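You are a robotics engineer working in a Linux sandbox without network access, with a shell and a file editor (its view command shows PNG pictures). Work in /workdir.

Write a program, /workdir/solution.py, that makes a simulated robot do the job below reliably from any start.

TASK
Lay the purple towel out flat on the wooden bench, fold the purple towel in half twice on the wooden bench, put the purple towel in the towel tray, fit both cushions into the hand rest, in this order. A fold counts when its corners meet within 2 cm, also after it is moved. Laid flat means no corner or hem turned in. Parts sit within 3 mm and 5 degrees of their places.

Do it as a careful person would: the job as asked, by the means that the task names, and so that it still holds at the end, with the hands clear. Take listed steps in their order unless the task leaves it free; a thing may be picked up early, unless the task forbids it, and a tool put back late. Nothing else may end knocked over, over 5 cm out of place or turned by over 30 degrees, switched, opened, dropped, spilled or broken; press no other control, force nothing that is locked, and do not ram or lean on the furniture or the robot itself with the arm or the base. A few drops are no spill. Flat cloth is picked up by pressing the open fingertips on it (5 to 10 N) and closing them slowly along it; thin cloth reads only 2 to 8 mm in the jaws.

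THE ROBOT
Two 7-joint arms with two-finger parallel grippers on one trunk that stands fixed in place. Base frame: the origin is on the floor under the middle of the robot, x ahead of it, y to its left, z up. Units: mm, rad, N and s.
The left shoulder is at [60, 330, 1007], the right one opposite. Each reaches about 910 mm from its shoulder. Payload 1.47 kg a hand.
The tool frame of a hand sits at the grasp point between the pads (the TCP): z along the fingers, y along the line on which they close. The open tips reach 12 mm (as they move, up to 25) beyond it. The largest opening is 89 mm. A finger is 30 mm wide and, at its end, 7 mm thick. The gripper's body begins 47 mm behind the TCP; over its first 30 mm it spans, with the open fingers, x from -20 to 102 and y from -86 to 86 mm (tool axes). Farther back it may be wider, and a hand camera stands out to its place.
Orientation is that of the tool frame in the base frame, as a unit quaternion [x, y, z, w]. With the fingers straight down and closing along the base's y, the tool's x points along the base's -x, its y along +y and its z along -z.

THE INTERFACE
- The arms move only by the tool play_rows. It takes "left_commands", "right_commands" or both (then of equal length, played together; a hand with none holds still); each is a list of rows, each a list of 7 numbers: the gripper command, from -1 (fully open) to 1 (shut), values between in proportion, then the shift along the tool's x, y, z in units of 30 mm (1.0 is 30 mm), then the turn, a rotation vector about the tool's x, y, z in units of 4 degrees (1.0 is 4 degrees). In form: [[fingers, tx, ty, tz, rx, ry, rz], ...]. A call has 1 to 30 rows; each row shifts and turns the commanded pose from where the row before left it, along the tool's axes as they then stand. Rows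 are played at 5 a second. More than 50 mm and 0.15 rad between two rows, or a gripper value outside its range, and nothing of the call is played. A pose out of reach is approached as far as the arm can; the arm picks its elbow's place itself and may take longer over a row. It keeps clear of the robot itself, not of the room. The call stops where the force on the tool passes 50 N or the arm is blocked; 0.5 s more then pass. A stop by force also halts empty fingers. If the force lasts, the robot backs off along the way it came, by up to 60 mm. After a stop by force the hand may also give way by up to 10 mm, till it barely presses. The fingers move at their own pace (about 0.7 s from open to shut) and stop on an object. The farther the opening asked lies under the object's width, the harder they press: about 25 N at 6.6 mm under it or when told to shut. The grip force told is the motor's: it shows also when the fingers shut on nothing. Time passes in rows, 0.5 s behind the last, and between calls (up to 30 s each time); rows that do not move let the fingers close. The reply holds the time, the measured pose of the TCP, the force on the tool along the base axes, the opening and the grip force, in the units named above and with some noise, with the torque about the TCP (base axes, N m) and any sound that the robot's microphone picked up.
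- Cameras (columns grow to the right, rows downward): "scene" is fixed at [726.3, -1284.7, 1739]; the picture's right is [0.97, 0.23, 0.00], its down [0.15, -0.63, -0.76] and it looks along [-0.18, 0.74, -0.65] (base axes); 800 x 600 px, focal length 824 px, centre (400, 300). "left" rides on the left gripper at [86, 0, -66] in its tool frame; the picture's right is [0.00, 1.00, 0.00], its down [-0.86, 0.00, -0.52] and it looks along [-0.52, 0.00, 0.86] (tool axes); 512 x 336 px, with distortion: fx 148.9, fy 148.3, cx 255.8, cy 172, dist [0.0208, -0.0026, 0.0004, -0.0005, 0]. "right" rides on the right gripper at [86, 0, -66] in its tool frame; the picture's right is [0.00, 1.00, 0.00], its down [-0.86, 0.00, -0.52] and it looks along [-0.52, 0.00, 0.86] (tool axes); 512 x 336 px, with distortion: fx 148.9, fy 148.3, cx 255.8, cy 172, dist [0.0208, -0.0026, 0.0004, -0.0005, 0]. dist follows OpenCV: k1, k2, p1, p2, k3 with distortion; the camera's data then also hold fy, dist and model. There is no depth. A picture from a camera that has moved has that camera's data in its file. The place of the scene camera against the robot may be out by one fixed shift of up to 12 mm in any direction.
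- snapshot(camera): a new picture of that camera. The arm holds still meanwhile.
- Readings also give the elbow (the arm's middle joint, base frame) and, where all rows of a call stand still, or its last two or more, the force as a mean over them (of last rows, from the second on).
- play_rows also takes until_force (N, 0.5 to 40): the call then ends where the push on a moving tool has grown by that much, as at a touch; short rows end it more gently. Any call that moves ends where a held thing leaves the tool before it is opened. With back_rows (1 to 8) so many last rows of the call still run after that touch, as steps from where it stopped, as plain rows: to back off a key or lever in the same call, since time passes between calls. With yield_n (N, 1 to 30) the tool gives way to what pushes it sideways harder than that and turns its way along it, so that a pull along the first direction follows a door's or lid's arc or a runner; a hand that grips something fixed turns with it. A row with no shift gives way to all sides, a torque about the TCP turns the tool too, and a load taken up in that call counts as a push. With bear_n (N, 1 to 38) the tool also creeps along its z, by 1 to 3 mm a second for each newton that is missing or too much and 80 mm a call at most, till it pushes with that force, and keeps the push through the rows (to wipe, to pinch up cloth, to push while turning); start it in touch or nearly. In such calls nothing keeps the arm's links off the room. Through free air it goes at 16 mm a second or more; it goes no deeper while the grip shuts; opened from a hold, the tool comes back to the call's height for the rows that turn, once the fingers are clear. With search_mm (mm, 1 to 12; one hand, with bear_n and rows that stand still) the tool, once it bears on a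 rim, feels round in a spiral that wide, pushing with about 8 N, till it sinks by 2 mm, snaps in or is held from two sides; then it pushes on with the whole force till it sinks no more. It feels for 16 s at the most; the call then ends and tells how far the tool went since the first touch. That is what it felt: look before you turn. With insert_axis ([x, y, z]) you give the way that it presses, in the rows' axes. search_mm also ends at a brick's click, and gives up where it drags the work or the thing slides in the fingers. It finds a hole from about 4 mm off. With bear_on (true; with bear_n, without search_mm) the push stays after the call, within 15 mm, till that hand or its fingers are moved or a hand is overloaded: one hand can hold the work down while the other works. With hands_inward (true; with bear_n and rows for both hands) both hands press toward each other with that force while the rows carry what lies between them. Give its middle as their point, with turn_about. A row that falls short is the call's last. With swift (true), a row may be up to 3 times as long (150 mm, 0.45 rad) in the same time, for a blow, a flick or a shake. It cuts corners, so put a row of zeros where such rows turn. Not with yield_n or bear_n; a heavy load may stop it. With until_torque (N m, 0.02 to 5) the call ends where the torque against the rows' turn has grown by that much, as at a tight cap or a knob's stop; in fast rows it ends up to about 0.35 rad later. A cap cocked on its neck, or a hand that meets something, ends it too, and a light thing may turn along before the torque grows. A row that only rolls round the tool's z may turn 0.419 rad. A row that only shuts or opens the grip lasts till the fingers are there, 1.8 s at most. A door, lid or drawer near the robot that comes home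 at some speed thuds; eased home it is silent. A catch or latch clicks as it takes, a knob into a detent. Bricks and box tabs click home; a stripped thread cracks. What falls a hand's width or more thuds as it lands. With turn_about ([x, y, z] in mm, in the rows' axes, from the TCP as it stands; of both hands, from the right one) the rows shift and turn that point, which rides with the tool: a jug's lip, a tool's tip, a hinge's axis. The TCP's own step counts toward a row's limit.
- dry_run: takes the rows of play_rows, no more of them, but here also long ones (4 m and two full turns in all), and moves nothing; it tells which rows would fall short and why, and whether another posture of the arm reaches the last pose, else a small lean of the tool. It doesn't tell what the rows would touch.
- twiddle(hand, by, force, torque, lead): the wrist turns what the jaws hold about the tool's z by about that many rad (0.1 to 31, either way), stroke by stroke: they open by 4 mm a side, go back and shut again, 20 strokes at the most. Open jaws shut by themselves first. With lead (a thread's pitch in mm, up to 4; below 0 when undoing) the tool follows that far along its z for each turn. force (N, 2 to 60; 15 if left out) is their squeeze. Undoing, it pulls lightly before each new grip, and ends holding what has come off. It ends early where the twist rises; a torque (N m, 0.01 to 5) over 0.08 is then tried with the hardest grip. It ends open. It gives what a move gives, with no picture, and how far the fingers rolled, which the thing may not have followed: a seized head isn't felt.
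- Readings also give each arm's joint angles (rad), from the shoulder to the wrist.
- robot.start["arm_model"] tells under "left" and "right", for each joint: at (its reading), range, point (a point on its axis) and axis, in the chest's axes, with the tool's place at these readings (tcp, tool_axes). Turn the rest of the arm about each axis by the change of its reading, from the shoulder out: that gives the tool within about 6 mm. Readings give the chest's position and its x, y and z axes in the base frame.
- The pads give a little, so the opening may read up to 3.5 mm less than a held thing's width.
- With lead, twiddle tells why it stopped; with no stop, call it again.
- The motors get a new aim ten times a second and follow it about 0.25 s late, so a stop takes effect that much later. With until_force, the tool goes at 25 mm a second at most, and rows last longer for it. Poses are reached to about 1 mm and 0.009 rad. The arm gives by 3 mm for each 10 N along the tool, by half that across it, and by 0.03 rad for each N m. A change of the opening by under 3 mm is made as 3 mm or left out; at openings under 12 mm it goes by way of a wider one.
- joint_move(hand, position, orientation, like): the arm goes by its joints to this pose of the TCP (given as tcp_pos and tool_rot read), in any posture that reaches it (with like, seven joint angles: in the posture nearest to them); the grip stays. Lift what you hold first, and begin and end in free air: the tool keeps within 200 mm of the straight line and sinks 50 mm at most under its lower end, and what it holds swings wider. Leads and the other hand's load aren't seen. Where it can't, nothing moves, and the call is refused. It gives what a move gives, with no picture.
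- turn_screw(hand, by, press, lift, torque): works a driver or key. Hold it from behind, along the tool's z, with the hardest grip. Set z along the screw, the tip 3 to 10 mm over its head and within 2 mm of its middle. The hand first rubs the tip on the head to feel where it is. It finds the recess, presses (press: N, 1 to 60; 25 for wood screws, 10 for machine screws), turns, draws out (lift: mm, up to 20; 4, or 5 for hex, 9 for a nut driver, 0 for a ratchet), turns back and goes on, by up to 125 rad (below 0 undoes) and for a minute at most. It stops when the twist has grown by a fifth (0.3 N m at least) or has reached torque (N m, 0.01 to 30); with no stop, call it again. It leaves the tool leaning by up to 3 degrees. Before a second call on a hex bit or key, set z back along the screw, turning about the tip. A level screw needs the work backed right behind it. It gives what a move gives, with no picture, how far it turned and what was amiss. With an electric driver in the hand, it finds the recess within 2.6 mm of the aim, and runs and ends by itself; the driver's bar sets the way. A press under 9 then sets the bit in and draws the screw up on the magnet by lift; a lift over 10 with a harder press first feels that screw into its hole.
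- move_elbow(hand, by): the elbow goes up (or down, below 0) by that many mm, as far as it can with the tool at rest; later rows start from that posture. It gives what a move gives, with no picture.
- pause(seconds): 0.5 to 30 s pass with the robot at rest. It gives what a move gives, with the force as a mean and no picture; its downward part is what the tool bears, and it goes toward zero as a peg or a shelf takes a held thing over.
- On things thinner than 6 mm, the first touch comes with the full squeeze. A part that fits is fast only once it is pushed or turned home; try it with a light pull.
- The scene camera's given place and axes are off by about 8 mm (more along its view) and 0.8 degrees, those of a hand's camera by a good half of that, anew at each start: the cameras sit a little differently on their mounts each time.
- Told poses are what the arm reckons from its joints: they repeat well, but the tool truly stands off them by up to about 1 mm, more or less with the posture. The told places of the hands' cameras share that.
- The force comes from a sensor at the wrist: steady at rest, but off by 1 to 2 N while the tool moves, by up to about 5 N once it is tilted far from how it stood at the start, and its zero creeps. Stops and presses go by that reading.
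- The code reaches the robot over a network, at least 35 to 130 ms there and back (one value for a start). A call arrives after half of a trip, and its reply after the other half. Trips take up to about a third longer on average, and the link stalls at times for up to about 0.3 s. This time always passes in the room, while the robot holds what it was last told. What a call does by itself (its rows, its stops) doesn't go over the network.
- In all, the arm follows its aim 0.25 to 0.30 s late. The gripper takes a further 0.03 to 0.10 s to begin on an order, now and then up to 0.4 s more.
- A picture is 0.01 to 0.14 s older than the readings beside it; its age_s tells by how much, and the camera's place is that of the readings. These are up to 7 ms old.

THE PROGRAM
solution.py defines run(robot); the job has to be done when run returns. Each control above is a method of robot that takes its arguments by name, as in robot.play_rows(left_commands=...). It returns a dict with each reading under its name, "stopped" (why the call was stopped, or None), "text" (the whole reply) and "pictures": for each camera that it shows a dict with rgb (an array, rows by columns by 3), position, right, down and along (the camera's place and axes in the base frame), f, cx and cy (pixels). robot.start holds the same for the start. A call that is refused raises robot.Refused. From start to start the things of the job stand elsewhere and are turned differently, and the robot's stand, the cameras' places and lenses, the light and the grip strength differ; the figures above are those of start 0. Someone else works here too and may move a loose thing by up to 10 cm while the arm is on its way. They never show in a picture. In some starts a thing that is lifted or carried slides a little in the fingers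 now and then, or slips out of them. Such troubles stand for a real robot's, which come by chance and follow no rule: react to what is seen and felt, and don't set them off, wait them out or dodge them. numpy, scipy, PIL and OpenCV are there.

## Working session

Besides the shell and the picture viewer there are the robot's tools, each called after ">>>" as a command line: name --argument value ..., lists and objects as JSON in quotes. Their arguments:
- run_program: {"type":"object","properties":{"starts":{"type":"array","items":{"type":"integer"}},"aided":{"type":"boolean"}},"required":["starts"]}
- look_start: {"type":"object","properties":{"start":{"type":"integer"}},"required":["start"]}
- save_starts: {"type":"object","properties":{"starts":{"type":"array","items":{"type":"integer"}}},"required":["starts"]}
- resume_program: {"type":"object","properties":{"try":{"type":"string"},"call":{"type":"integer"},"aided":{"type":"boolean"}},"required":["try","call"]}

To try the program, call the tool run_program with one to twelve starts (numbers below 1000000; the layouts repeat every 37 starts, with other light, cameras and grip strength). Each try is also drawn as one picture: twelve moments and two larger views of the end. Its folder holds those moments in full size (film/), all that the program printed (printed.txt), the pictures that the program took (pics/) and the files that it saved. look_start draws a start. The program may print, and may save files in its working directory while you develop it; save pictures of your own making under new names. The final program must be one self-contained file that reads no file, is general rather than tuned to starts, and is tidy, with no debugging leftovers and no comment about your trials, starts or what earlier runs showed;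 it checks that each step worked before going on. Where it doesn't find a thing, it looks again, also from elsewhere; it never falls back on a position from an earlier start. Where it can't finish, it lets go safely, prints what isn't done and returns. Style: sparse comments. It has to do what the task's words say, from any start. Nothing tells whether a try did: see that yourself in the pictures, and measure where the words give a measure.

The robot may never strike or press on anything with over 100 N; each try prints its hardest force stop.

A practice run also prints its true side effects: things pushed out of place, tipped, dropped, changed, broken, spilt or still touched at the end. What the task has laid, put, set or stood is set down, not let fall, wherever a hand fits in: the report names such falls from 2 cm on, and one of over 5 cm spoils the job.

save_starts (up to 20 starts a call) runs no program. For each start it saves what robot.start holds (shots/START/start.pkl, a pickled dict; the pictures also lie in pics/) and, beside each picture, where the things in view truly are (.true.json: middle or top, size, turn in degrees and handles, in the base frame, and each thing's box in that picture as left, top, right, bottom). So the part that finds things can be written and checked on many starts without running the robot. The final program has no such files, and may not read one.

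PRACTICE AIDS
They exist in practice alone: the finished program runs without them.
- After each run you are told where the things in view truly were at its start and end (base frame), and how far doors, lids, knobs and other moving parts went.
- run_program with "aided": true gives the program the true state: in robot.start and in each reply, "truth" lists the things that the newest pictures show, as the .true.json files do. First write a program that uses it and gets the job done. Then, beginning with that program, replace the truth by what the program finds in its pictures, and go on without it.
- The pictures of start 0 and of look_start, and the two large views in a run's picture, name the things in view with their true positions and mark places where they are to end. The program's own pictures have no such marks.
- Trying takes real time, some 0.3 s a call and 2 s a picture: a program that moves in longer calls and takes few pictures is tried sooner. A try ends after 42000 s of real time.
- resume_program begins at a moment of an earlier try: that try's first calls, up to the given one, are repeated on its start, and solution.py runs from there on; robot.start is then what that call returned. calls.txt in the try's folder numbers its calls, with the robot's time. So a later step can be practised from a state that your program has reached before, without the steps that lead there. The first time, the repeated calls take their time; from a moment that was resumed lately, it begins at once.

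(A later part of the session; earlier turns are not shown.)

```bash
cd /workdir; cat src/c_towel.py src/d_arms.py
```

```text
class Tip:
    """A point of the towel's outline that sticks out; grade tells how much it looks like a flat corner."""

    def __init__(self, line, index):
        self.index = index
        self.point = line[index]
        arms = [line[(index + sign * np.arange(6, 40)) % len(line)] for sign in (-1, 1)]
        fits = [fit_line(arm) for arm in arms]
        self.hems = np.array([fit[1] for fit in fits])
        self.angle = np.degrees(np.arccos(np.clip(self.hems[0] @ self.hems[1], -1, 1)))
        self.out = -unit(self.hems.sum(0))
        blunt = 20.0
        if 25 < self.angle < 150:
            apex = crossing(*fits[0][:2], *fits[1][:2])
            blunt = norm(line - apex).min()
            if blunt < 6:
                self.point = apex
        self.runs = [straight_run(line, index, sign) for sign in (-1, 1)]
        flaw = ((self.angle - 90) / 13) ** 2 + (max(blunt - 2.5, 0) / 2.5) ** 2
        flaw += sum((max(fit[2] - 0.35, 0) / 0.6) ** 2 for fit in fits)
        self.grade = np.exp(-flaw / 2) * (0.4 + 0.6 * min(min(self.runs) / 90, 1))


def straight_run(line, index, sign):
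    """How far the outline goes on from a point without a kink."""
    ahead = line[(index + sign * np.arange(4, min(len(line), 470))) % len(line)]
    heading = np.unwrap(bearing(ahead[14:] - ahead[:-14]), period=360)
    kinks = np.flatnonzero(np.abs(heading[14:] - heading[:-14]) > 19)
    return 4 + (kinks[0] + 21 if len(kinks) else len(ahead))


class Towel:
    """The towel as one picture shows it from above."""

    def __init__(self, plan, mask, pale):
        self.plan, self.mask, self.pale = plan, mask, pale
        self.line = plan.outline(mask)
        self.middle = plan.xy[mask].mean(0)
        self.area = mask.sum() * plan.cell ** 2
        turn = wrap(bearing(np.roll(self.line, -13, 0) - self.line) - bearing(self.line - np.roll(self.line, 13, 0)))
        peaks = np.flatnonzero((turn == ndimage.maximum_filter1d(turn, 31, mode="wrap")) & (turn > 30))
        self.tips = [Tip(self.line, k) for k in peaks]

    def quad(self):
        """Near left, near right, far right and far left corner, and how far the outline strays from that figure."""
        line = self.line
        ends = [np.argmax(line @ ray(way)) for way in (135, -135, -45, 45)]
        sides = [line[(a + np.arange((b - a) % len(line))) % len(line)] for a, b in zip(ends, np.roll(ends, -1))]
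        if min(len(side) for side in sides) < 70:
            return line[ends], np.inf
        corners = np.array([crossing(*fit_line(sides[k - 1][-90:-8])[:2], *fit_line(sides[k][8:90])[:2]) for k in range(4)])
        bows = [np.abs((side - a) @ across(unit(b - a))).max() for side, a, b in zip(sides, corners, np.roll(corners, -1, 0))]
        return corners, max(0.6 * max(bows), max(norm(line - corner).min() for corner in corners))


def towel_in(view, z, low=(150, -800), high=(1000, 750)):
    rough = Plan(view, low, high, z, 4.0)
    parts = blobs(closed(opened(rough.purple, 1), 5), 300)
    if not parts:
        return None
    spots = rough.xy[parts[0]]
    plan = Plan(view, spots.min(0) - 50, spots.max(0) + 50, z)
    core = opened(plan.purple, 2)
    level = np.median(plan.light[core])
    pale = plan.seen & (plan.blue > 0.15) & (plan.red < -0.05) & (plan.blue < 0.42) & (plan.light > level - 0.15)
    dyed = plan.seen & (plan.blue > 0.25) & (plan.red < 0.09) & (plan.light > level - 1.1)
    mask = opened((pale & grown(core, 26)) | (dyed & grown(core, 6)), 1)
    mask = ndimage.binary_fill_holes(blobs(closed(mask, 2), 1)[0])
    return Towel(plan, mask, opened(pale & mask & (plan.red < -0.1), 2))


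def pose(point, turn, lean=(0, 0)):
    """TCP, bearing of the camera side, and the fingers' lean from straight down (degrees toward x and y)."""
    return np.r_[point, turn, lean].astype(float)


def frame(at):
    lean = Rotation.from_rotvec([at[5], -at[4], 0], degrees=True)
    return (lean * Rotation.from_euler("xz", [180, at[3]], degrees=True)).as_matrix()


def shifted(at, by):
    return at + np.r_[by, np.zeros(6 - len(by))]


def tip_length(opening):
    return float(np.interp(opening, [0, 20, 40, 60, 89], [24.4, 25, 24, 20.9, 12.1]))


def heading(hand, point):
    return bearing(np.asarray(point)[:2] - SHOULDER[hand][:2])


def wrist_turn(hand, point, turn, period=180, near=None):
    """The equivalent turn that is nearest to the middle of the wrist's range."""
    near = heading(hand, point) if near is None else near
    return near + wrap(turn - near, period)


def wrist_turns(grips):
    """Half turns to add to each hand's (point, turn) stations, to spare the wrists and keep the cameras apart."""
    def strain(extra):
        ways = [[(np.asarray(p), t + e) for p, t in way] for way, e in zip(grips.values(), extra)]
        worst = [max(abs(t - heading(hand, p)) for p, t in way) for hand, way in zip(grips, ways)]
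        cost = sum(w + 10 * max(w - 125, 0) for w in worst)
        for (p, t), (q, u) in zip(*ways) if len(ways) == 2 else ():
            cost += 3 * max(150 - norm(p + 90 * ray(t) - q - 90 * ray(u)), 0)
        return cost
    return dict(zip(grips, min(product(range(-540, 541, 180), repeat=len(grips)), key=strain)))


def slack(hand, at):
    """How much of the arm's length is left at this pose."""
    axis = frame(at)[:, 2]
    wrist = at[:3] - 247 * axis - SHOULDER[hand]
    along = wrist @ axis
    return 630 - np.hypot(along, norm(wrist - along * axis) - 76)


class Arms:
    def __init__(self, robot):
        self.robot = robot
        self.state = robot.start
        self.jaws = {hand: OPEN for hand in HANDS}

    def read(self, hand, name):
        return np.array(self.state[f"{hand}_{name}"], float)

    def at(self, hand):
        point = self.read(hand, "tcp_pos")
        axes = Rotation.from_quat(self.read(hand, "tool_rot")).as_matrix()
        lean = unit(axes[:2, 2]) * np.degrees(np.arccos(np.clip(-axes[2, 2], -1, 1)))
        upright = Rotation.from_rotvec([-lean[1], lean[0], 0], degrees=True).as_matrix() @ axes
        roll = np.degrees(self.read(hand, "joint angles")[6]) * (1 if hand == "left" else -1)
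        return pose(point, wrist_turn(hand, point, bearing(upright[:, 0]), 360, heading(hand, point) + roll), lean)

    def swivel(self, hand):
        """Degrees by which the elbow has swung down from its highest place."""
        at = self.at(hand)
        axis = unit(at[:3] - 247 * frame(at)[:, 2] - SHOULDER[hand])
        side = unit(np.cross(axis, [0, 0, 1]))
        elbow = self.read(hand, "elbow") - SHOULDER[hand]
        return abs(bearing([elbow @ np.cross(side, axis), elbow @ side]))

    def raise_elbow(self, hand):
        """Brings the arm back into its upright plane; for free air only."""
        if self.swivel(hand) > 12:
            note("raise", hand, round(self.swivel(hand)))  # dev
            a, b, c, d, _, f, g = self.read(hand, "joint angles")
            try:
                self.state = self.robot.joint_move(
                    hand=hand, position=self.read(hand, "tcp_pos").tolist(),
                    orientation=self.read(hand, "tool_rot").tolist(), like=[a + c * np.cos(b), b, 0, d, 0, f, g])
            except self.robot.Refused:
                self.state = self.robot.move_elbow(hand=hand, by=250)
            note("raised", hand, round(self.swivel(hand)))  # dev

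    def play(self, rows, **options):
        self.state = self.robot.play_rows(**{f"{hand}_commands": rows[hand] for hand in rows}, **options)
        return not self.state["stopped"]

    def row(self, hand, start=None, end=None):
        step = np.zeros(6)
        if start is not None:
            axes = frame(start)
            step[:3] = axes.T @ (end[:3] - start[:3]) / 30
            step[3:] = Rotation.from_matrix(axes.T @ frame(end)).as_rotvec(degrees=True) / 4
        return [float(np.clip(1 - 2 * self.jaws[hand] / OPEN, -1, 1))] + step.tolist()

    def move(self, ways, step=45, **options):
        """Takes the hands together through their poses; False if something stopped them."""
        ways = {hand: np.vstack([self.at(hand), way]) for hand, way in ways.items()}
        legs = np.abs(np.diff(list(ways.values()), axis=1))
        cost = np.maximum(norm(legs[..., :3]) / step, (legs[..., 3] + norm(legs[..., 4:])) / 7.5).max(0)
        clock = np.r_[0, np.cumsum(np.maximum(np.ceil(cost), 1))]
        ticks = np.arange(clock[-1] + 1)
        ways = {hand: np.stack([np.interp(ticks, clock, c) for c in way.T], -1) for hand, way in ways.items()}
        first = 0
        while first < len(ticks) - 1:
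            low = [hand for hand in ways if self.swivel(hand) > 30]
            for hand in low:
                note("swivel", hand, self.swivel(hand), self.at(hand))  # dev
                self.state = self.robot.move_elbow(hand=hand, by=250)
            count = 5 if any(self.swivel(hand) > 30 for hand in low) else 30
            parts = {hand: way[first:first + count + 1] for hand, way in ways.items()}
            if not self.play({h: [self.row(h, a, b) for a, b in zip(p, p[1:])] for h, p in parts.items()}, **options):
                return False
            first += count
        return True

    def shift(self, hands, by, step=45, **options):
        return self.move({hand: shifted(self.at(hand), by) for hand in hands}, step, **options)

    def grip(self, hands, *openings, **options):
        rows = {hand: [] for hand in hands}
        for opening in openings:
            for hand in hands:
                self.jaws[hand] = opening
                rows[hand].append(self.row(hand))
        return self.play(rows, **options)

    def sweep(self, still, start, end, **options):
        """Opens or shuts the jaws step by step, while the finger on the given side stays where it is."""
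        stages = np.linspace(max(start, 4), max(end, 4), 5)
        rows = {}
        for hand, side in still.items():
            at = self.at(hand)
            axis = frame(at)[:, 1]
            step = shifted(at, axis * np.sign(axis[:2] @ side) * (stages[0] - stages[1]) / 2)
            rows[hand] = []
            for k, opening in enumerate([start, *stages[1:-1], end]):
                self.jaws[hand] = opening
                rows[hand].append(self.row(hand, at, step) if k < 4 else self.row(hand))
        return self.play(rows, **options)

    def width(self, hand):
        return float(self.read(hand, "gripper_width"))
```

```bash
cd /workdir; cat src/f_cell.py src/g_cloth.py
```

```text
class Unfinished(Exception):
    pass


class Cell(Arms):
    """The arms with their cameras, over the bench."""

    def __init__(self, robot):
        super().__init__(robot)
        self.mount = {hand: calibrate(robot.start["pictures"][hand])[0] for hand in HANDS}
        self.top = 740.0
        self.place = np.array([540.0, 50.0])

    def picture(self, hand):
        return View(self.robot.snapshot(camera=hand)["pictures"][hand], self.mount[hand])

    def over(self, xy, height, turn, lean=(0, 0)):
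        """Pose with the shut fingertips at this height over the bench."""
        at = pose(raised(xy, self.top + height), turn, lean)
        return shifted(at, -frame(at)[:, 2] * tip_length(0))

    def viewpoint(self, hand, xy, height, turn=0.0, tilt=15):
        """Pose with the camera over a spot, or as near as the arm gets."""
        back = ray(heading(hand, xy))
        for short in range(0, 400, 15):
            at = pose(np.zeros(3), turn, ray(turn) * tilt + back * np.degrees(np.arctan2(short, height)))
            at[:3] = raised(xy - back * short, self.top + height) - frame(at) @ LENS
            if slack(hand, at) > 5:
                break
        return at

    def parked(self, hand):
        return pose([340, 330 if hand == "left" else -380, self.top + 270], 0)

    def travel(self, goals, clear=130):
        """Goes to the goals by a way above all that stands on the bench; a hand with no goal parks."""
        goals = {hand: goals.get(hand, self.parked(hand)) for hand in HANDS}
        rise, across_to = {}, {}
        for hand, goal in goals.items():
            rise[hand], across_to[hand] = self.at(hand), goal.copy()
            for at in (rise[hand], across_to[hand]):
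                at[2] = max(at[2], self.top + clear)
        if max(rise[hand][2] - self.at(hand)[2] for hand in HANDS) > 10:
            self.move(rise)
        for hand in HANDS:
            self.raise_elbow(hand)
        return self.move({hand: [across_to[hand], goal] for hand, goal in goals.items()})

    def look(self, hand, xy, height, turn=0.0, tilt=12):
        self.jaws = {hand: OPEN for hand in HANDS}
        self.travel({hand: self.viewpoint(hand, np.asarray(xy, float), height, turn, tilt)})
        return self.picture(hand)


LONG, SHORT = 400.0, 280.0


class Bite:
    """A pinch at the cloth's edge: the inner finger stands depth inside it, the outer one just off it."""

    def __init__(self, edge, inward, depth=38.0, lean=0.0):
        self.still, self.lean = inward, inward * lean
        self.opening = depth + 11
        self.start = edge + inward * (depth - self.opening / 2)
        self.spot = edge + inward * (depth - 2)
        self.turn = bearing(inward) + 90

    @classmethod
    def at_tip(cls, tip, astride):
        """A narrow tip is better taken from both sides."""
        bite = cls(tip.point, -tip.out, 38)
        if astride:
            bite.start = bite.spot = tip.point - 16 * tip.out
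            bite.still, bite.turn = np.zeros(2), bite.turn - 90
        return bite


class Cloth:
    """Flattens the towel, folds it and carries it."""

    def __init__(self, cell):
        self.cell = cell
        self.middle = np.array([460.0, 250.0])
        self.held_at = []
        self.tried = []

    def look(self, height=380):
        cell = self.cell
        for _ in range(4):
            aim = np.clip(self.middle, (400, -150), (600, 260))
            towel = towel_in(cell.look("left", aim, height), cell.top + 5)
            if towel is None:
                self.middle, height = cell.place, 430
                continue
            self.middle = (towel.line.min(0) + towel.line.max(0)) / 2
            if (np.abs(np.clip(self.middle, (400, -150), (600, 260)) - aim) < (60, 170)).all():
                note_towel(towel)  # dev
                return towel
        raise Unfinished("the towel is not in sight")

    def pinch(self, bites, force=7):
        """Presses the open fingertips on the cloth and sweeps its edge up; True if every hand holds some."""
        cell = self.cell
        for hand, bite in bites.items():
            cell.jaws[hand] = opening = bite.opening
        goals = {hand: cell.over(b.start, 12 + 2 * norm(b.lean), b.turn, b.lean) for hand, b in bites.items()}
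        if not cell.travel(goals):
            return False
        cell.grip(bites, *[opening] * 5, bear_n=force)
        note("press")  # dev
        cell.sweep({hand: bite.still for hand, bite in bites.items()}, opening, 0, bear_n=force)
        note("shut")  # dev
        return all(cell.width(hand) > 2 for hand in bites)

    def let_go(self, sides, opening=50):
        """Opens away from the side on which the cloth lies, and lifts."""
        cell = self.cell
        cell.sweep(sides, 0, opening)
        cell.shift(sides, [0, 0, 70], 25)
        note("released")  # dev

    def pulls(self, hand, spot, middle):
        """Where to pull the towel so that it opens most, and how far from its middle that is."""
        ring = self.cell.place - (40, 0) + ray(np.arange(0, 360, 15.0)) * (70, 190)
        ring = np.array([p for p in ring if slack(hand, self.cell.over(p, 60, 0)) > 60])
        gain = norm(ring - middle) + 0.5 * np.minimum(norm(ring - spot), 250)
        return ring[gain.argmax()], gain.max()

    def bite(self, tip):
        again = sum(norm(tip.point - p) < 20 for p in self.tried)
        return Bite.at_tip(tip, (tip.grade < 0.3 and tip.angle < 100) != (again % 2 == 1))

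    def drag(self, towel, tip):
        cell, bite = self.cell, self.bite(tip)
        hands = [hand for hand in HANDS if slack(hand, cell.over(tip.point, 60, 0)) > 15]
        hand = max(hands, key=lambda h: self.pulls(h, bite.spot, towel.middle)[1])
        goal = self.pulls(hand, bite.spot, towel.middle)[0]
        pull = unit(goal - towel.middle)
        swing = wrap(bearing(pull) - bearing(tip.out))
        bite.turn += wrist_turns({hand: [(bite.spot, bite.turn), (goal, bite.turn + swing)]})[hand]
        note("drag", hand, bite.spot, goal, round(bite.turn), round(swing), bite.still.any())  # dev
        self.held_at = []
        if not self.pinch({hand: bite}):
            return self.let_go({hand: bite.still})
        way = [(0.15, 60, 0.3), (0.85, 60, 1), (1, 10, 1)]
        cell.move({hand: [cell.over(bite.spot + (goal - bite.spot) * k, z, bite.turn + swing * s) for k, z, s in way]}, 35)
        note("dragged")  # dev
        self.held_at = [cell.at(hand)[:2] + pull * 20]
        self.middle = (towel.middle + goal) / 2
        self.let_go({hand: -pull * norm(bite.still)})

    def trail(self, hand):
        """Lays the hanging towel down across the bench from the one hand that still holds it."""
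        cell = self.cell
        at = cell.at(hand)
        goal = self.pulls(hand, at[:2], at[:2])[0]
        other = HANDS[hand == "left"]
        cell.move({other: cell.parked(other)})
        cell.move({hand: cell.over(goal, 10, at[3])}, 30)
        self.held_at, self.middle = [goal], (at[:2] + goal) / 2
        self.let_go({hand: at[:2] - goal})

    def spread(self, towel, tips):
        """Lifts an edge by its ends, pulls it taut and lays the towel down away from the robot."""
        cell = self.cell
        edge = tips[0].point - tips[1].point
        flips = (towel.middle - tips[0].point) @ across(edge) < 0
        bites, swings, stations = {}, {}, {}
        for hand, side, tip in zip(HANDS, (1, -1), tips):
            swings[hand] = wrap(side * (135 if flips else 45) - bearing(tip.out)) + side * 90 * flips
            bite = bites[hand] = self.bite(tip)
            stations[hand] = [(bite.spot, bite.turn), (cell.place + (0, side * 140), bite.turn + swings[hand])]
        for hand, extra in wrist_turns(stations).items():
            bites[hand].turn += extra
        note("spread", [(b.spot, round(b.turn), round(swings[h]), b.still.any()) for h, b in bites.items()], flips)  # dev
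        self.held_at = []
        if not self.pinch(bites):
            return self.let_go({hand: bite.still for hand, bite in bites.items()})

        def through(*stations, **options):
            ways = {hand: [cell.over((x, cell.place[1] + side * span / 2), height, bites[hand].turn + swings[hand] * part)
                           for x, height, span, part in stations] for hand, side in zip(HANDS, (1, -1))}
            cell.move(ways, **options)
            return all(cell.width(hand) > 0.8 for hand in HANDS)

        span = min(norm(bites["left"].spot - bites["right"].spot) + 10, LONG - 80)
        start, end = cell.place[0] - SHORT / 2 - 60, cell.place[0] + SHORT / 2 - 30
        held = through((start, SHORT + 10, span, 0.8), step=40)
        note("lifted")  # dev
        held = held and through((start, SHORT + 10, LONG - 25, 0.8), step=5, until_force=3)
        note("taut")  # dev
        span = norm(cell.at("left")[:2] - cell.at("right")[:2]) - 6
        held = held and through((start + 30, SHORT - 30, span, 0.9), (end - 40, 35, span, 1), (end, 8, span, 1), step=25)
        note("laid")  # dev
        self.middle = cell.place
        holding = [hand for hand in HANDS if cell.width(hand) > 0.8]
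        if len(holding) == 1 and cell.at(holding[0])[2] > cell.top + 90:
            return self.trail(holding[0])
        inward = {"left": ray(-135), "right": ray(135)}
        self.held_at = [cell.at(hand)[:2] - 25 * inward[hand] for hand in holding]
        self.let_go({hand: inward[hand] * norm(bites[hand].still) for hand in HANDS})

    def just_held(self, tip):
        return max([1 - norm(tip.point - p) / 150 for p in self.held_at if norm(tip.point - p) < 55], default=0)

    def trust(self, tip, least=0):
        again = sum(norm(tip.point - p) < 20 for p in self.tried)
        return max(tip.grade, 0.65 * self.just_held(tip), least) * 0.75 ** again

    def best_edge(self, towel):
        """The two tips that most likely end one long hem, the left hand's first."""
        best, choice = 0.25, None
        for a, b in product(towel.tips, repeat=2):
            edge = a.point - b.point
            if edge[1] < 190 or norm(edge) < 250:
                continue
            if min(slack(h, self.cell.over(t.point - 15 * t.out, 60, 0)) for h, t in zip(HANDS, (a, b))) < 15:
                continue
            hem = any(t.grade > 0.6 and way @ unit(to) > 0.96 and run > norm(edge) - 35
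                      for t, to in ((a, -edge), (b, edge)) for way, run in zip(t.hems, t.runs))
            if hem and norm(edge) < SHORT + 12 and min(a.grade, b.grade) > 0.35:
                continue
            askew = min(np.abs(across(t.hems) @ unit(edge)).min() for t in (a, b))
            score = self.trust(a, 0.55 * hem) * self.trust(b, 0.55 * hem) * (1 - 0.7 * min(askew, 0.7))
            score *= 0.5 if self.just_held(a) and self.just_held(b) else 1
            if score > best:
                best, choice = score, (a, b)
        return choice

    def best_tip(self, towel):
        def merit(tip):
            if towel.area < 0.33 * LONG * SHORT and not self.held_at:
                sticks_out = (tip.point - towel.middle) @ ray(-15) / 100
                return (0.3 * tip.grade + sticks_out) * 0.5 ** sum(norm(tip.point - p) < 20 for p in self.tried)
            return self.trust(tip) + norm(tip.point - towel.middle) / 1000
        near = [t for t in towel.tips if max(slack(h, self.cell.over(t.point, 60, 0)) for h in HANDS) > 15]
        return max(near, key=merit)

    def flat_corners(self, towel):
        """The corners, if the towel lies flat with its long sides across the robot's front."""
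        corners, flaw = towel.quad()
        sides = norm(corners - np.roll(corners, -1, 0))
        note("sides", sides, round(flaw, 1))  # dev
        square = np.abs(sides / [LONG, SHORT, LONG, SHORT] - 1).max() < 0.04
        return corners if flaw < 6 and square and towel.area > 0.96 * LONG * SHORT else None

    def flatten(self):
        for _ in range(6):
            towel = self.look()
            corners = self.flat_corners(towel)
            if corners is not None:
                return corners
            tips = self.best_edge(towel) or [self.best_tip(towel)]
            if len(tips) == 2:
                self.spread(towel, tips)
            else:
                self.drag(towel, tips[0])
            self.tried = self.tried[-3:] + [tip.point for tip in tips]
        raise Unfinished("the towel does not lie flat")
```

```bash
cd /workdir; cat dev/e3.py dev/hooks.py dev/build.py dev/d.py dev/views.py dev/decide.py
```

```text
import os
START=int(os.getcwd().split('start')[-1])
def arc(cell,a,b,peak,z0,z1,turn,n=8):
    return [cell.over(a+(b-a)*(1-np.cos(t))/2, z0+peak*np.sin(t)+(z1-z0)*t/np.pi, turn) for t in np.linspace(0,np.pi,n+1)[1:]]
def fold1(cell, cloth, C, depth=36, side_in=18):
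    NL,NR,FR,FL=C
    bites={};ways={};ds={}
    for h,far,near,other,onear in (('left',FL,NL,FR,NR),('right',FR,NR,FL,NL)):
        e=unit(other-far); d=ds[h]=unit(near-far)
        b=bites[h]=Bite(far+e*side_in,d,depth); b.turn=wrist_turn(h,b.spot,b.turn,near=90 if h=='left' else -90)
        goal=near-d*(depth+4)+e*(side_in+(norm(near-onear)-norm(far-other))/2)
        ways[h]=arc(cell,b.spot,goal,80,4,14,b.turn)
    cloth.pinch(bites)
    cell.move({h:ways[h][:4] for h in HANDS},30); note('mid'); shot('left','midl'); shot('right','midr')
    cell.move({h:ways[h][4:] for h in HANDS},30); note('down')
    cloth.let_go({h:-ds[h] for h in HANDS})
def quad(cloth,H):
    cloth.middle=np.array(thing('purple towel')[0]['centre'][:2])
    t=cloth.look(H)
    return np.array([t.line[np.argmax(t.line@ray(a))] for a in (135,-135,-45,45)])
def fold2(cell, cloth, depth, side_in, lean, f):
    NL,NR,FR,FL=C=quad(cloth,300)
    log('strip',C.ravel())
    e=unit(FL-NL); d=unit(NR-NL)
    b=Bite(NL+e*side_in,d,depth,lean); b.turn=wrist_turn('left',b.spot,b.turn)
    cloth.pinch({'left':b},f)
    way=arc(cell,b.spot,NR+e*side_in-d*(depth+6),120,6,27,b.turn)
    cell.move({'left':way[:4]},30); note('mid2'); shot('left','mid2'); shot('scene','mid2s')
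    cell.move({'left':way[4:]},30); note('down2'); shot('left','down2')
    cloth.let_go({'left':-d},depth+14)
def carry(cell, cloth, mode, depth, lean, f):
    NL,NR,FR,FL=C=quad(cloth,260); shot('scene','ends')
    log('packet',C.ravel())
    d=unit(NL-NR); e=unit(FR-NR); mid=C.mean(0)
    if mode=='corner': edge=NR; inw=unit(d+e)
    else: edge=NR+e*mode; inw=d
    T=thing('towel tray')[0]; tc=np.array(T['centre'][:2])
    swing=wrap(T['yaw']+90+180-bearing(d),180)
    swing=swing if swing>0 else swing+180
    b=Bite(edge,inw,depth,lean); b.turn+=wrist_turns({'right':[(b.spot,b.turn),(tc,b.turn+swing)]})['right']
    cloth.pinch({'right':b},f)
    R=Rotation.from_euler('z',swing,degrees=True).as_matrix()[:2,:2]
    goal=tc+R@(b.spot-mid); back=unit(R@(mid-b.spot)); L=2*norm(mid-b.spot)+depth/2
    cell.move({'right':[cell.over(b.spot+(mid-b.spot)*0.8,L*0.75,b.turn),cell.over(mid,L+55,b.turn)]},30); note('hang'); shot('scene','hang'); shot('right','hangr')
    cell.move({'right':[cell.over(goal+back*(L-10),L+55,b.turn+swing)]},30); note('above'); shot('scene','above')
    cell.move({'right':[cell.over(goal+back*(L-25),L-5,b.turn+swing),cell.over(goal+back*25,55,b.turn+swing),cell.over(goal,30,b.turn+swing)]},25); note('in')
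    cloth.let_go({'right':R@inw},depth+14)
    cell.look('right',tc,260); shot('right','final'); shot('scene','finals')
def run(robot):
    cell = Cell(robot)
    cloth = Cloth(cell)
    try:
        C=cloth.flatten(); log('FLAT', C.ravel())
        fold1(cell,cloth,C)
        fold2(cell,cloth,*{0:(42,20,2,9),3:(42,45,2,9),4:(50,20,0,9),30:(42,68,2,9)}[START])
        carry(cell,cloth,*{0:('corner',60,5,10),3:(60,56,5,10),4:(25,56,5,10),30:(60,66,5,14)}[START])
    except Exception:
        log(traceback.format_exc())
    note('end')
import pickle, time, builtins, traceback
LOG = open('log.txt', 'a', buffering=1)
np.set_printoptions(precision=1, suppress=True, linewidth=220, legacy='1.25')
DEV = {'cell': None, 'n': 0, 'calls': 0, 't0': time.time()}
def log(*a): builtins.print(*a, file=LOG)
def thing(name):
    return [o for o in DEV.get('truth') or [] if o['name'] == name]
def tw():
    t = thing('purple towel')
    return 'T %s open %.2f top %d' % (np.array(t[0]['own_corners']).astype(int).tolist(), t[0]['lies_open'], t[0]['top_z']) if t else ''
def note(tag, *a):
    c = DEV['cell']
    if a:
        log('*', tag, *a); return
    log('[%d] %s t=%.1f wall=%d' % (DEV['calls'], tag, c.state.get('time_s', 0), time.time() - DEV['t0']),
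        *['%s %s sw%d F%s w%.1f g%.0f' % (h[0], c.at(h), c.swivel(h), c.read(h, 'contact_force'), c.width(h), c.read(h, 'gripper_force')) for h in HANDS if c.at(h)[2] < 950 or c.jaws[h] < 20])
    if tw(): log('      ', tw())
def keep(name, obj):
    pickle.dump(obj, open(name + '.pkl', 'wb'))
def note_towel(t):
    DEV['n'] += 1
    keep('v%02d' % DEV['n'], (DEV['pic'], DEV.get('truth'), DEV['mount']))
    log('[%d] look v%02d area %.2f' % (DEV['calls'], DEV['n'], t.area / 112000), [(tp.point.astype(int).tolist(), round(float(tp.grade), 2)) for tp in t.tips])
    if tw(): log('      ', tw())
class Spy:
    def __init__(s, robot):
        s._r = robot; s.start = robot.start; s.Refused = robot.Refused
        DEV['truth'] = robot.start.get('truth')
    def __getattr__(s, name):
        f = getattr(s._r, name)
        def call(**k):
            r = f(**k); DEV['calls'] += 1
            if r.get('truth'): DEV['truth'] = r['truth']
            if name == 'snapshot':
                DEV['pic'] = r['pictures'][k['camera']]
                DEV['mount'] = DEV['cell'].mount.get(k['camera']) if DEV['cell'] else None
            else:
                extra = [l[:200] for l in r['text'].split('\n') if l and not l.startswith(('time_s', 'left_', 'right_', 'chest', 'left joints', 'right joints', 'hardest press', 'stops so far'))]
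                extra = [e if 'as much as was asked' not in e else 'touch' for e in extra]
                extra = [e for e in extra if name != 'move_elbow' or 'out of reach' not in e]
                if extra: log('   TXT[%d]' % DEV['calls'], extra)
            return r
        return call
_init = Cell.__init__
def _cell_init(self, robot):
    DEV['cell'] = self
    global calibrate
    resumed = not ('pictures' in robot.start and 'left' in (robot.start['pictures'] or {}) and robot.start.get('time_s', 1) == 0)
    if resumed:
        import glob, os
        st = os.path.basename(os.getcwd())
        log('cwd', os.getcwd())
        robot.start['pictures'] = {h: h for h in HANDS}
        mounts = MOUNTS(robot)
        calibrate = lambda h: (mounts[h], 1.0)
    _init(self, Spy(robot))
    if resumed:
        self.jaws = {h: (self.width(h) if self.width(h) > 12 else 0) for h in HANDS}
        self.jaws = {h: (OPEN if w > 86 else w) for h, w in self.jaws.items()}
    log('mount', self.mount)
    keep('mount', self.mount)
Cell.__init__ = _cell_init
def shot(cam, name):
    r = DEV['cell'].robot.snapshot(camera=cam)
    keep(name, (r['pictures'][cam], DEV.get('truth'), DEV['cell'].mount.get(cam)))

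def MOUNTS(robot):
    import glob
    bench = [o for o in robot.start['truth'] if 'tray' in o['name'] and 'centre' in o]
    return RESUME_MOUNT(robot)
def corners(): return np.array(thing('purple towel')[0]['own_corners'])
import sys,glob,re
# usage: build.py [devfile ...]   (none: final)
src=''.join(open(f).read() for f in sorted(glob.glob('/workdir/src/[a-z]_*.py')))
if len(sys.argv)>1:
    src+='\n\n'+open('/workdir/dev/hooks.py').read()
    for f in sys.argv[1:]:
        if f!='-': src+='\n\n'+open(f).read()
else:
    src=''.join(l for l in src.splitlines(True) if not l.rstrip().endswith('# dev'))
compile(src,'solution.py','exec')
open('/workdir/solution.py','w').write(src)
print(len(src.splitlines()),'lines')
import sys,glob,pickle,os,json
sys.path.insert(0,'/workdir/dev')
for f in sorted(glob.glob('/workdir/src/[a-y]_*.py')): exec(compile(open(f).read(),f,'exec'))
from PIL import Image
from mont import mont
np.set_printoptions(precision=2, suppress=True, linewidth=200)
def load(f): return pickle.load(open(f,'rb'))
def rect(v,c,half,z,res=0.5,yaw=0):
    hx,hy=(half,half) if np.isscalar(half) else half
    a,b=np.meshgrid(np.arange(-hx,hx,res),np.arange(hy,-hy,-res))
    P=raised(np.array(c[:2])+a[...,None]*ray(yaw)+b[...,None]*ray(yaw+90),z)
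    uv=v.project(P).astype(np.float32)
    return np.clip(cv2.remap(v.rgb,uv[...,0],uv[...,1],cv2.INTER_CUBIC),0,255).astype(np.uint8)
def thing(t,n): return [o for o in t if o['name']==n]
def draw(t,truth=None,size=None,extra=()):
    pl=t.plan; im=np.clip(pl.rgb,0,255).astype(np.uint8)
    k=1.0
    im=np.ascontiguousarray(im[::-1,::-1]); H,W=im.shape[:2]
    def px(p): q=(np.array(p[:2])-pl.low)/pl.cell; return int(round(W-1-q[1])),int(round(H-1-q[0]))
    for p in t.line[::2]:
        x,y=px(p); im[np.clip(y,0,H-1),np.clip(x,0,W-1)]=(255,0,0)
    for tp in t.tips:
        cv2.circle(im,px(tp.point),3,(0,255,0),1)
        cv2.putText(im,'%.2f %d'%(tp.grade,tp.angle),tuple(np.add(px(tp.point+tp.out*18),(-25,0)).tolist()),0,0.4,(0,0,0),1,cv2.LINE_AA)
        cv2.putText(im,'%d %d'%tuple(tp.runs),tuple(np.add(px(tp.point+tp.out*18),(-25,12)).tolist()),0,0.35,(0,0,120),1,cv2.LINE_AA)
    if truth:
        for o in thing(truth,'purple towel'):
            for i,c in enumerate(o['own_corners']):
                cv2.drawMarker(im,px(c),(0,0,255),cv2.MARKER_CROSS,7); cv2.putText(im,str(i),px(c),0,0.4,(0,255,255),1)
    for p in extra: cv2.circle(im,px(p),7,(255,255,0),2)
    return Image.fromarray(im)
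exec(open('/workdir/dev/d.py').read())
# usage: views.py cols width rundir...
ims=[];labs=[]
for d in sys.argv[3:]:
    for f in (sorted(glob.glob(d+'/v[0-9][0-9].pkl')) if not d.endswith('.pkl') else [d]):
        p,t,m=load(f); v=View(p,m); tw=towel_in(v,745)
        if tw is None: continue
        im=draw(tw,t); c=Image.new('RGB',(520,460)); c.paste(im,((520-im.width)//2,(460-im.height)//2))
        ims.append(c); labs.append(f[5:-4]+' %s'%tw.middle.astype(int))
mont(ims,'/workdir/view/a.png',int(sys.argv[1]),int(sys.argv[2]),labs)
exec(open('/workdir/dev/d.py').read())
np.set_printoptions(precision=0, suppress=True, linewidth=200, legacy='1.25')
class Stop(Exception): pass
def note(tag,*a):
    if a: print('    ',tag,*[str(x).replace('array','') for x in a])
cell=Cell.__new__(Cell); cell.top=740.; cell.place=np.array([540.,50])
ims=[];labs=[]
for d in sys.argv[1:]:
  for f in (sorted(glob.glob(d+'/v[0-9][0-9].pkl')) if not d.endswith('.pkl') else [d]):
    p,t,m=load(f); tw=towel_in(View(p,m),745)
    c=Cloth(cell)
    def pinch(b,*a): raise Stop
    c.pinch=pinch
    print(f[5:])
    tips=[]
    if c.flat_corners(tw) is not None: print('    FLAT')
    else:
        tips=c.best_edge(tw) or [c.best_tip(tw)]
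        try: c.spread(tw,tips) if len(tips)==2 else c.drag(tw,tips[0])
        except Stop: pass
    im=draw(tw,t,extra=[x.point for x in tips]); k=Image.new('RGB',(520,460)); k.paste(im,((520-im.width)//2,(460-im.height)//2)); ims.append(k); labs.append(f[5:-4])
mont(ims,'/workdir/view/a.png',5,340,labs)
```

```bash
cd /workdir; python3 dev/build.py dev/e3.py
```

```text
846 lines
```

>>> run_program --starts '[0,3,4,30]' --aided true

```text
start 0: the program ran to its end; ended at 168 s after 64 calls; force stops 0; side effects: none; picture: runs/014_start0/film.png
truly, at the start (base frame, mm): purple towel middle [491.0, 141.0, 762.0], its own corners [[407.0, 194.0, 743.0], [494.0, 86.0, 743.0], [607.0, 109.0, 743.0], [438.0, 219.0, 755.0]], 26% lying open; wooden bench top [730.0, -145.0, 740.0], turned 90.0 degrees; mani tray top [500.0, -501.0, 744.0], turned -94.0 degrees; hand rest middle [845.0, -401.0, 769.0], turned -79.0 degrees; cushion middle [708.0, -434.0, 756.0], turned -70.0 degrees; cushion middle [711.0, -568.0, 756.0], turned -34.0 degrees; towel tray middle [500.0, -501.0, 751.0], turned -94.0 degrees
truly, at the end (base frame, mm): purple towel middle [523.0, 50.0, 743.0], its own corners [[400.0, -146.0, 743.0], [392.0, 251.0, 743.0], [664.0, 238.0, 746.0], [666.0, -140.0, 743.0]], 97% lying open; wooden bench top [730.0, -145.0, 740.0], turned 90.0 degrees; mani tray top [500.0, -501.0, 744.0], turned -94.0 degrees; hand rest middle [845.0, -401.0, 769.0], turned -79.0 degrees; cushion middle [708.0, -434.0, 756.0], turned -70.0 degrees; cushion middle [711.0, -568.0, 756.0], turned -34.0 degrees; towel tray middle [500.0, -501.0, 751.0], turned -94.0 degrees

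start 3: the program ran to its end; ended at 163 s after 80 calls; force stops 0; side effects: none; picture: runs/014_start3/film.png
truly, at the start (base frame, mm): purple towel middle [473.0, 315.0, 763.0], its own corners [[389.0, 372.0, 743.0], [473.0, 262.0, 743.0], [588.0, 283.0, 743.0], [430.0, 395.0, 749.0]], 25% lying open; wooden bench top [630.0, -45.0, 740.0], turned 90.0 degrees; mani tray top [404.0, -390.0, 744.0], turned -93.0 degrees; hand rest middle [698.0, -374.0, 769.0], turned -96.0 degrees; cushion middle [597.0, -315.0, 756.0], turned -84.0 degrees; cushion middle [589.0, -460.0, 756.0], turned -90.0 degrees; towel tray middle [404.0, -390.0, 751.0], turned -93.0 degrees
truly, at the end (base frame, mm): purple towel middle [421.0, -390.0, 759.0], its own corners [[498.0, -465.0, 760.0], [489.0, -471.0, 749.0], [474.0, -472.0, 747.0], [490.0, -464.0, 772.0]], 25% lying open; wooden bench top [630.0, -45.0, 740.0], turned 90.0 degrees; mani tray top [404.0, -390.0, 744.0], turned -93.0 degrees; hand rest middle [698.0, -374.0, 769.0], turned -96.0 degrees; cushion middle [597.0, -315.0, 756.0], turned -84.0 degrees; cushion middle [589.0, -460.0, 756.0], turned -90.0 degrees; towel tray middle [404.0, -390.0, 751.0], turned -93.0 degrees

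start 4: the program ran to its end; ended at 150 s after 77 calls; force stops 0; side effects: none; picture: runs/014_start4/film.png
truly, at the start (base frame, mm): purple towel middle [471.0, 96.0, 762.0], its own corners [[378.0, 136.0, 743.0], [474.0, 37.0, 743.0], [587.0, 61.0, 743.0], [430.0, 242.0, 744.0]], 29% lying open; wooden bench top [680.0, -195.0, 740.0], turned 90.0 degrees; mani tray top [464.0, -558.0, 744.0], turned -90.0 degrees; hand rest middle [750.0, -472.0, 769.0], turned -101.0 degrees; cushion middle [645.0, -480.0, 756.0], turned -90.0 degrees; cushion middle [643.0, -588.0, 756.0], turned -89.0 degrees; towel tray middle [464.0, -558.0, 751.0], turned -90.0 degrees
truly, at the end (base frame, mm): purple towel middle [468.0, -52.0, 752.0], its own corners [[407.0, -153.0, 762.0], [407.0, -145.0, 749.0], [400.0, -144.0, 744.0], [409.0, -137.0, 763.0]], 28% lying open; wooden bench top [680.0, -195.0, 740.0], turned 90.0 degrees; mani tray top [464.0, -558.0, 744.0], turned -90.0 degrees; hand rest middle [750.0, -472.0, 769.0], turned -101.0 degrees; cushion middle [645.0, -480.0, 756.0], turned -90.0 degrees; cushion middle [643.0, -588.0, 756.0], turned -89.0 degrees; towel tray middle [464.0, -558.0, 751.0], turned -90.0 degrees

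start 30: the program ran to its end; ended at 155 s after 61 calls; force stops 0; side effects: none; picture: runs/014_start30/film.png
truly, at the start (base frame, mm): purple towel middle [411.0, 406.0, 762.0], its own corners [[328.0, 467.0, 743.0], [403.0, 351.0, 743.0], [521.0, 369.0, 745.0], [405.0, 560.0, 744.0]], 29% lying open; wooden bench top [630.0, 5.0, 740.0], turned 90.0 degrees; mani tray top [398.0, -371.0, 744.0], turned -93.0 degrees; hand rest middle [704.0, -290.0, 769.0], turned 78.0 degrees; cushion middle [588.0, -241.0, 756.0], turned -91.0 degrees; cushion middle [588.0, -423.0, 756.0], turned -89.0 degrees; towel tray middle [398.0, -371.0, 751.0], turned -93.0 degrees
truly, at the end (base frame, mm): purple towel middle [502.0, 90.0, 763.0], its own corners [[507.0, 245.0, 754.0], [446.0, -30.0, 779.0], [440.0, 126.0, 747.0], [489.0, 35.0, 742.0]], 22% lying open; wooden bench top [630.0, 5.0, 740.0], turned 90.0 degrees; mani tray top [398.0, -371.0, 744.0], turned -93.0 degrees; hand rest middle [704.0, -290.0, 769.0], turned 78.0 degrees; cushion middle [588.0, -241.0, 756.0], turned -91.0 degrees; cushion middle [588.0, -423.0, 756.0], turned -89.0 degrees; towel tray middle [398.0, -371.0, 751.0], turned -93.0 degrees
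```

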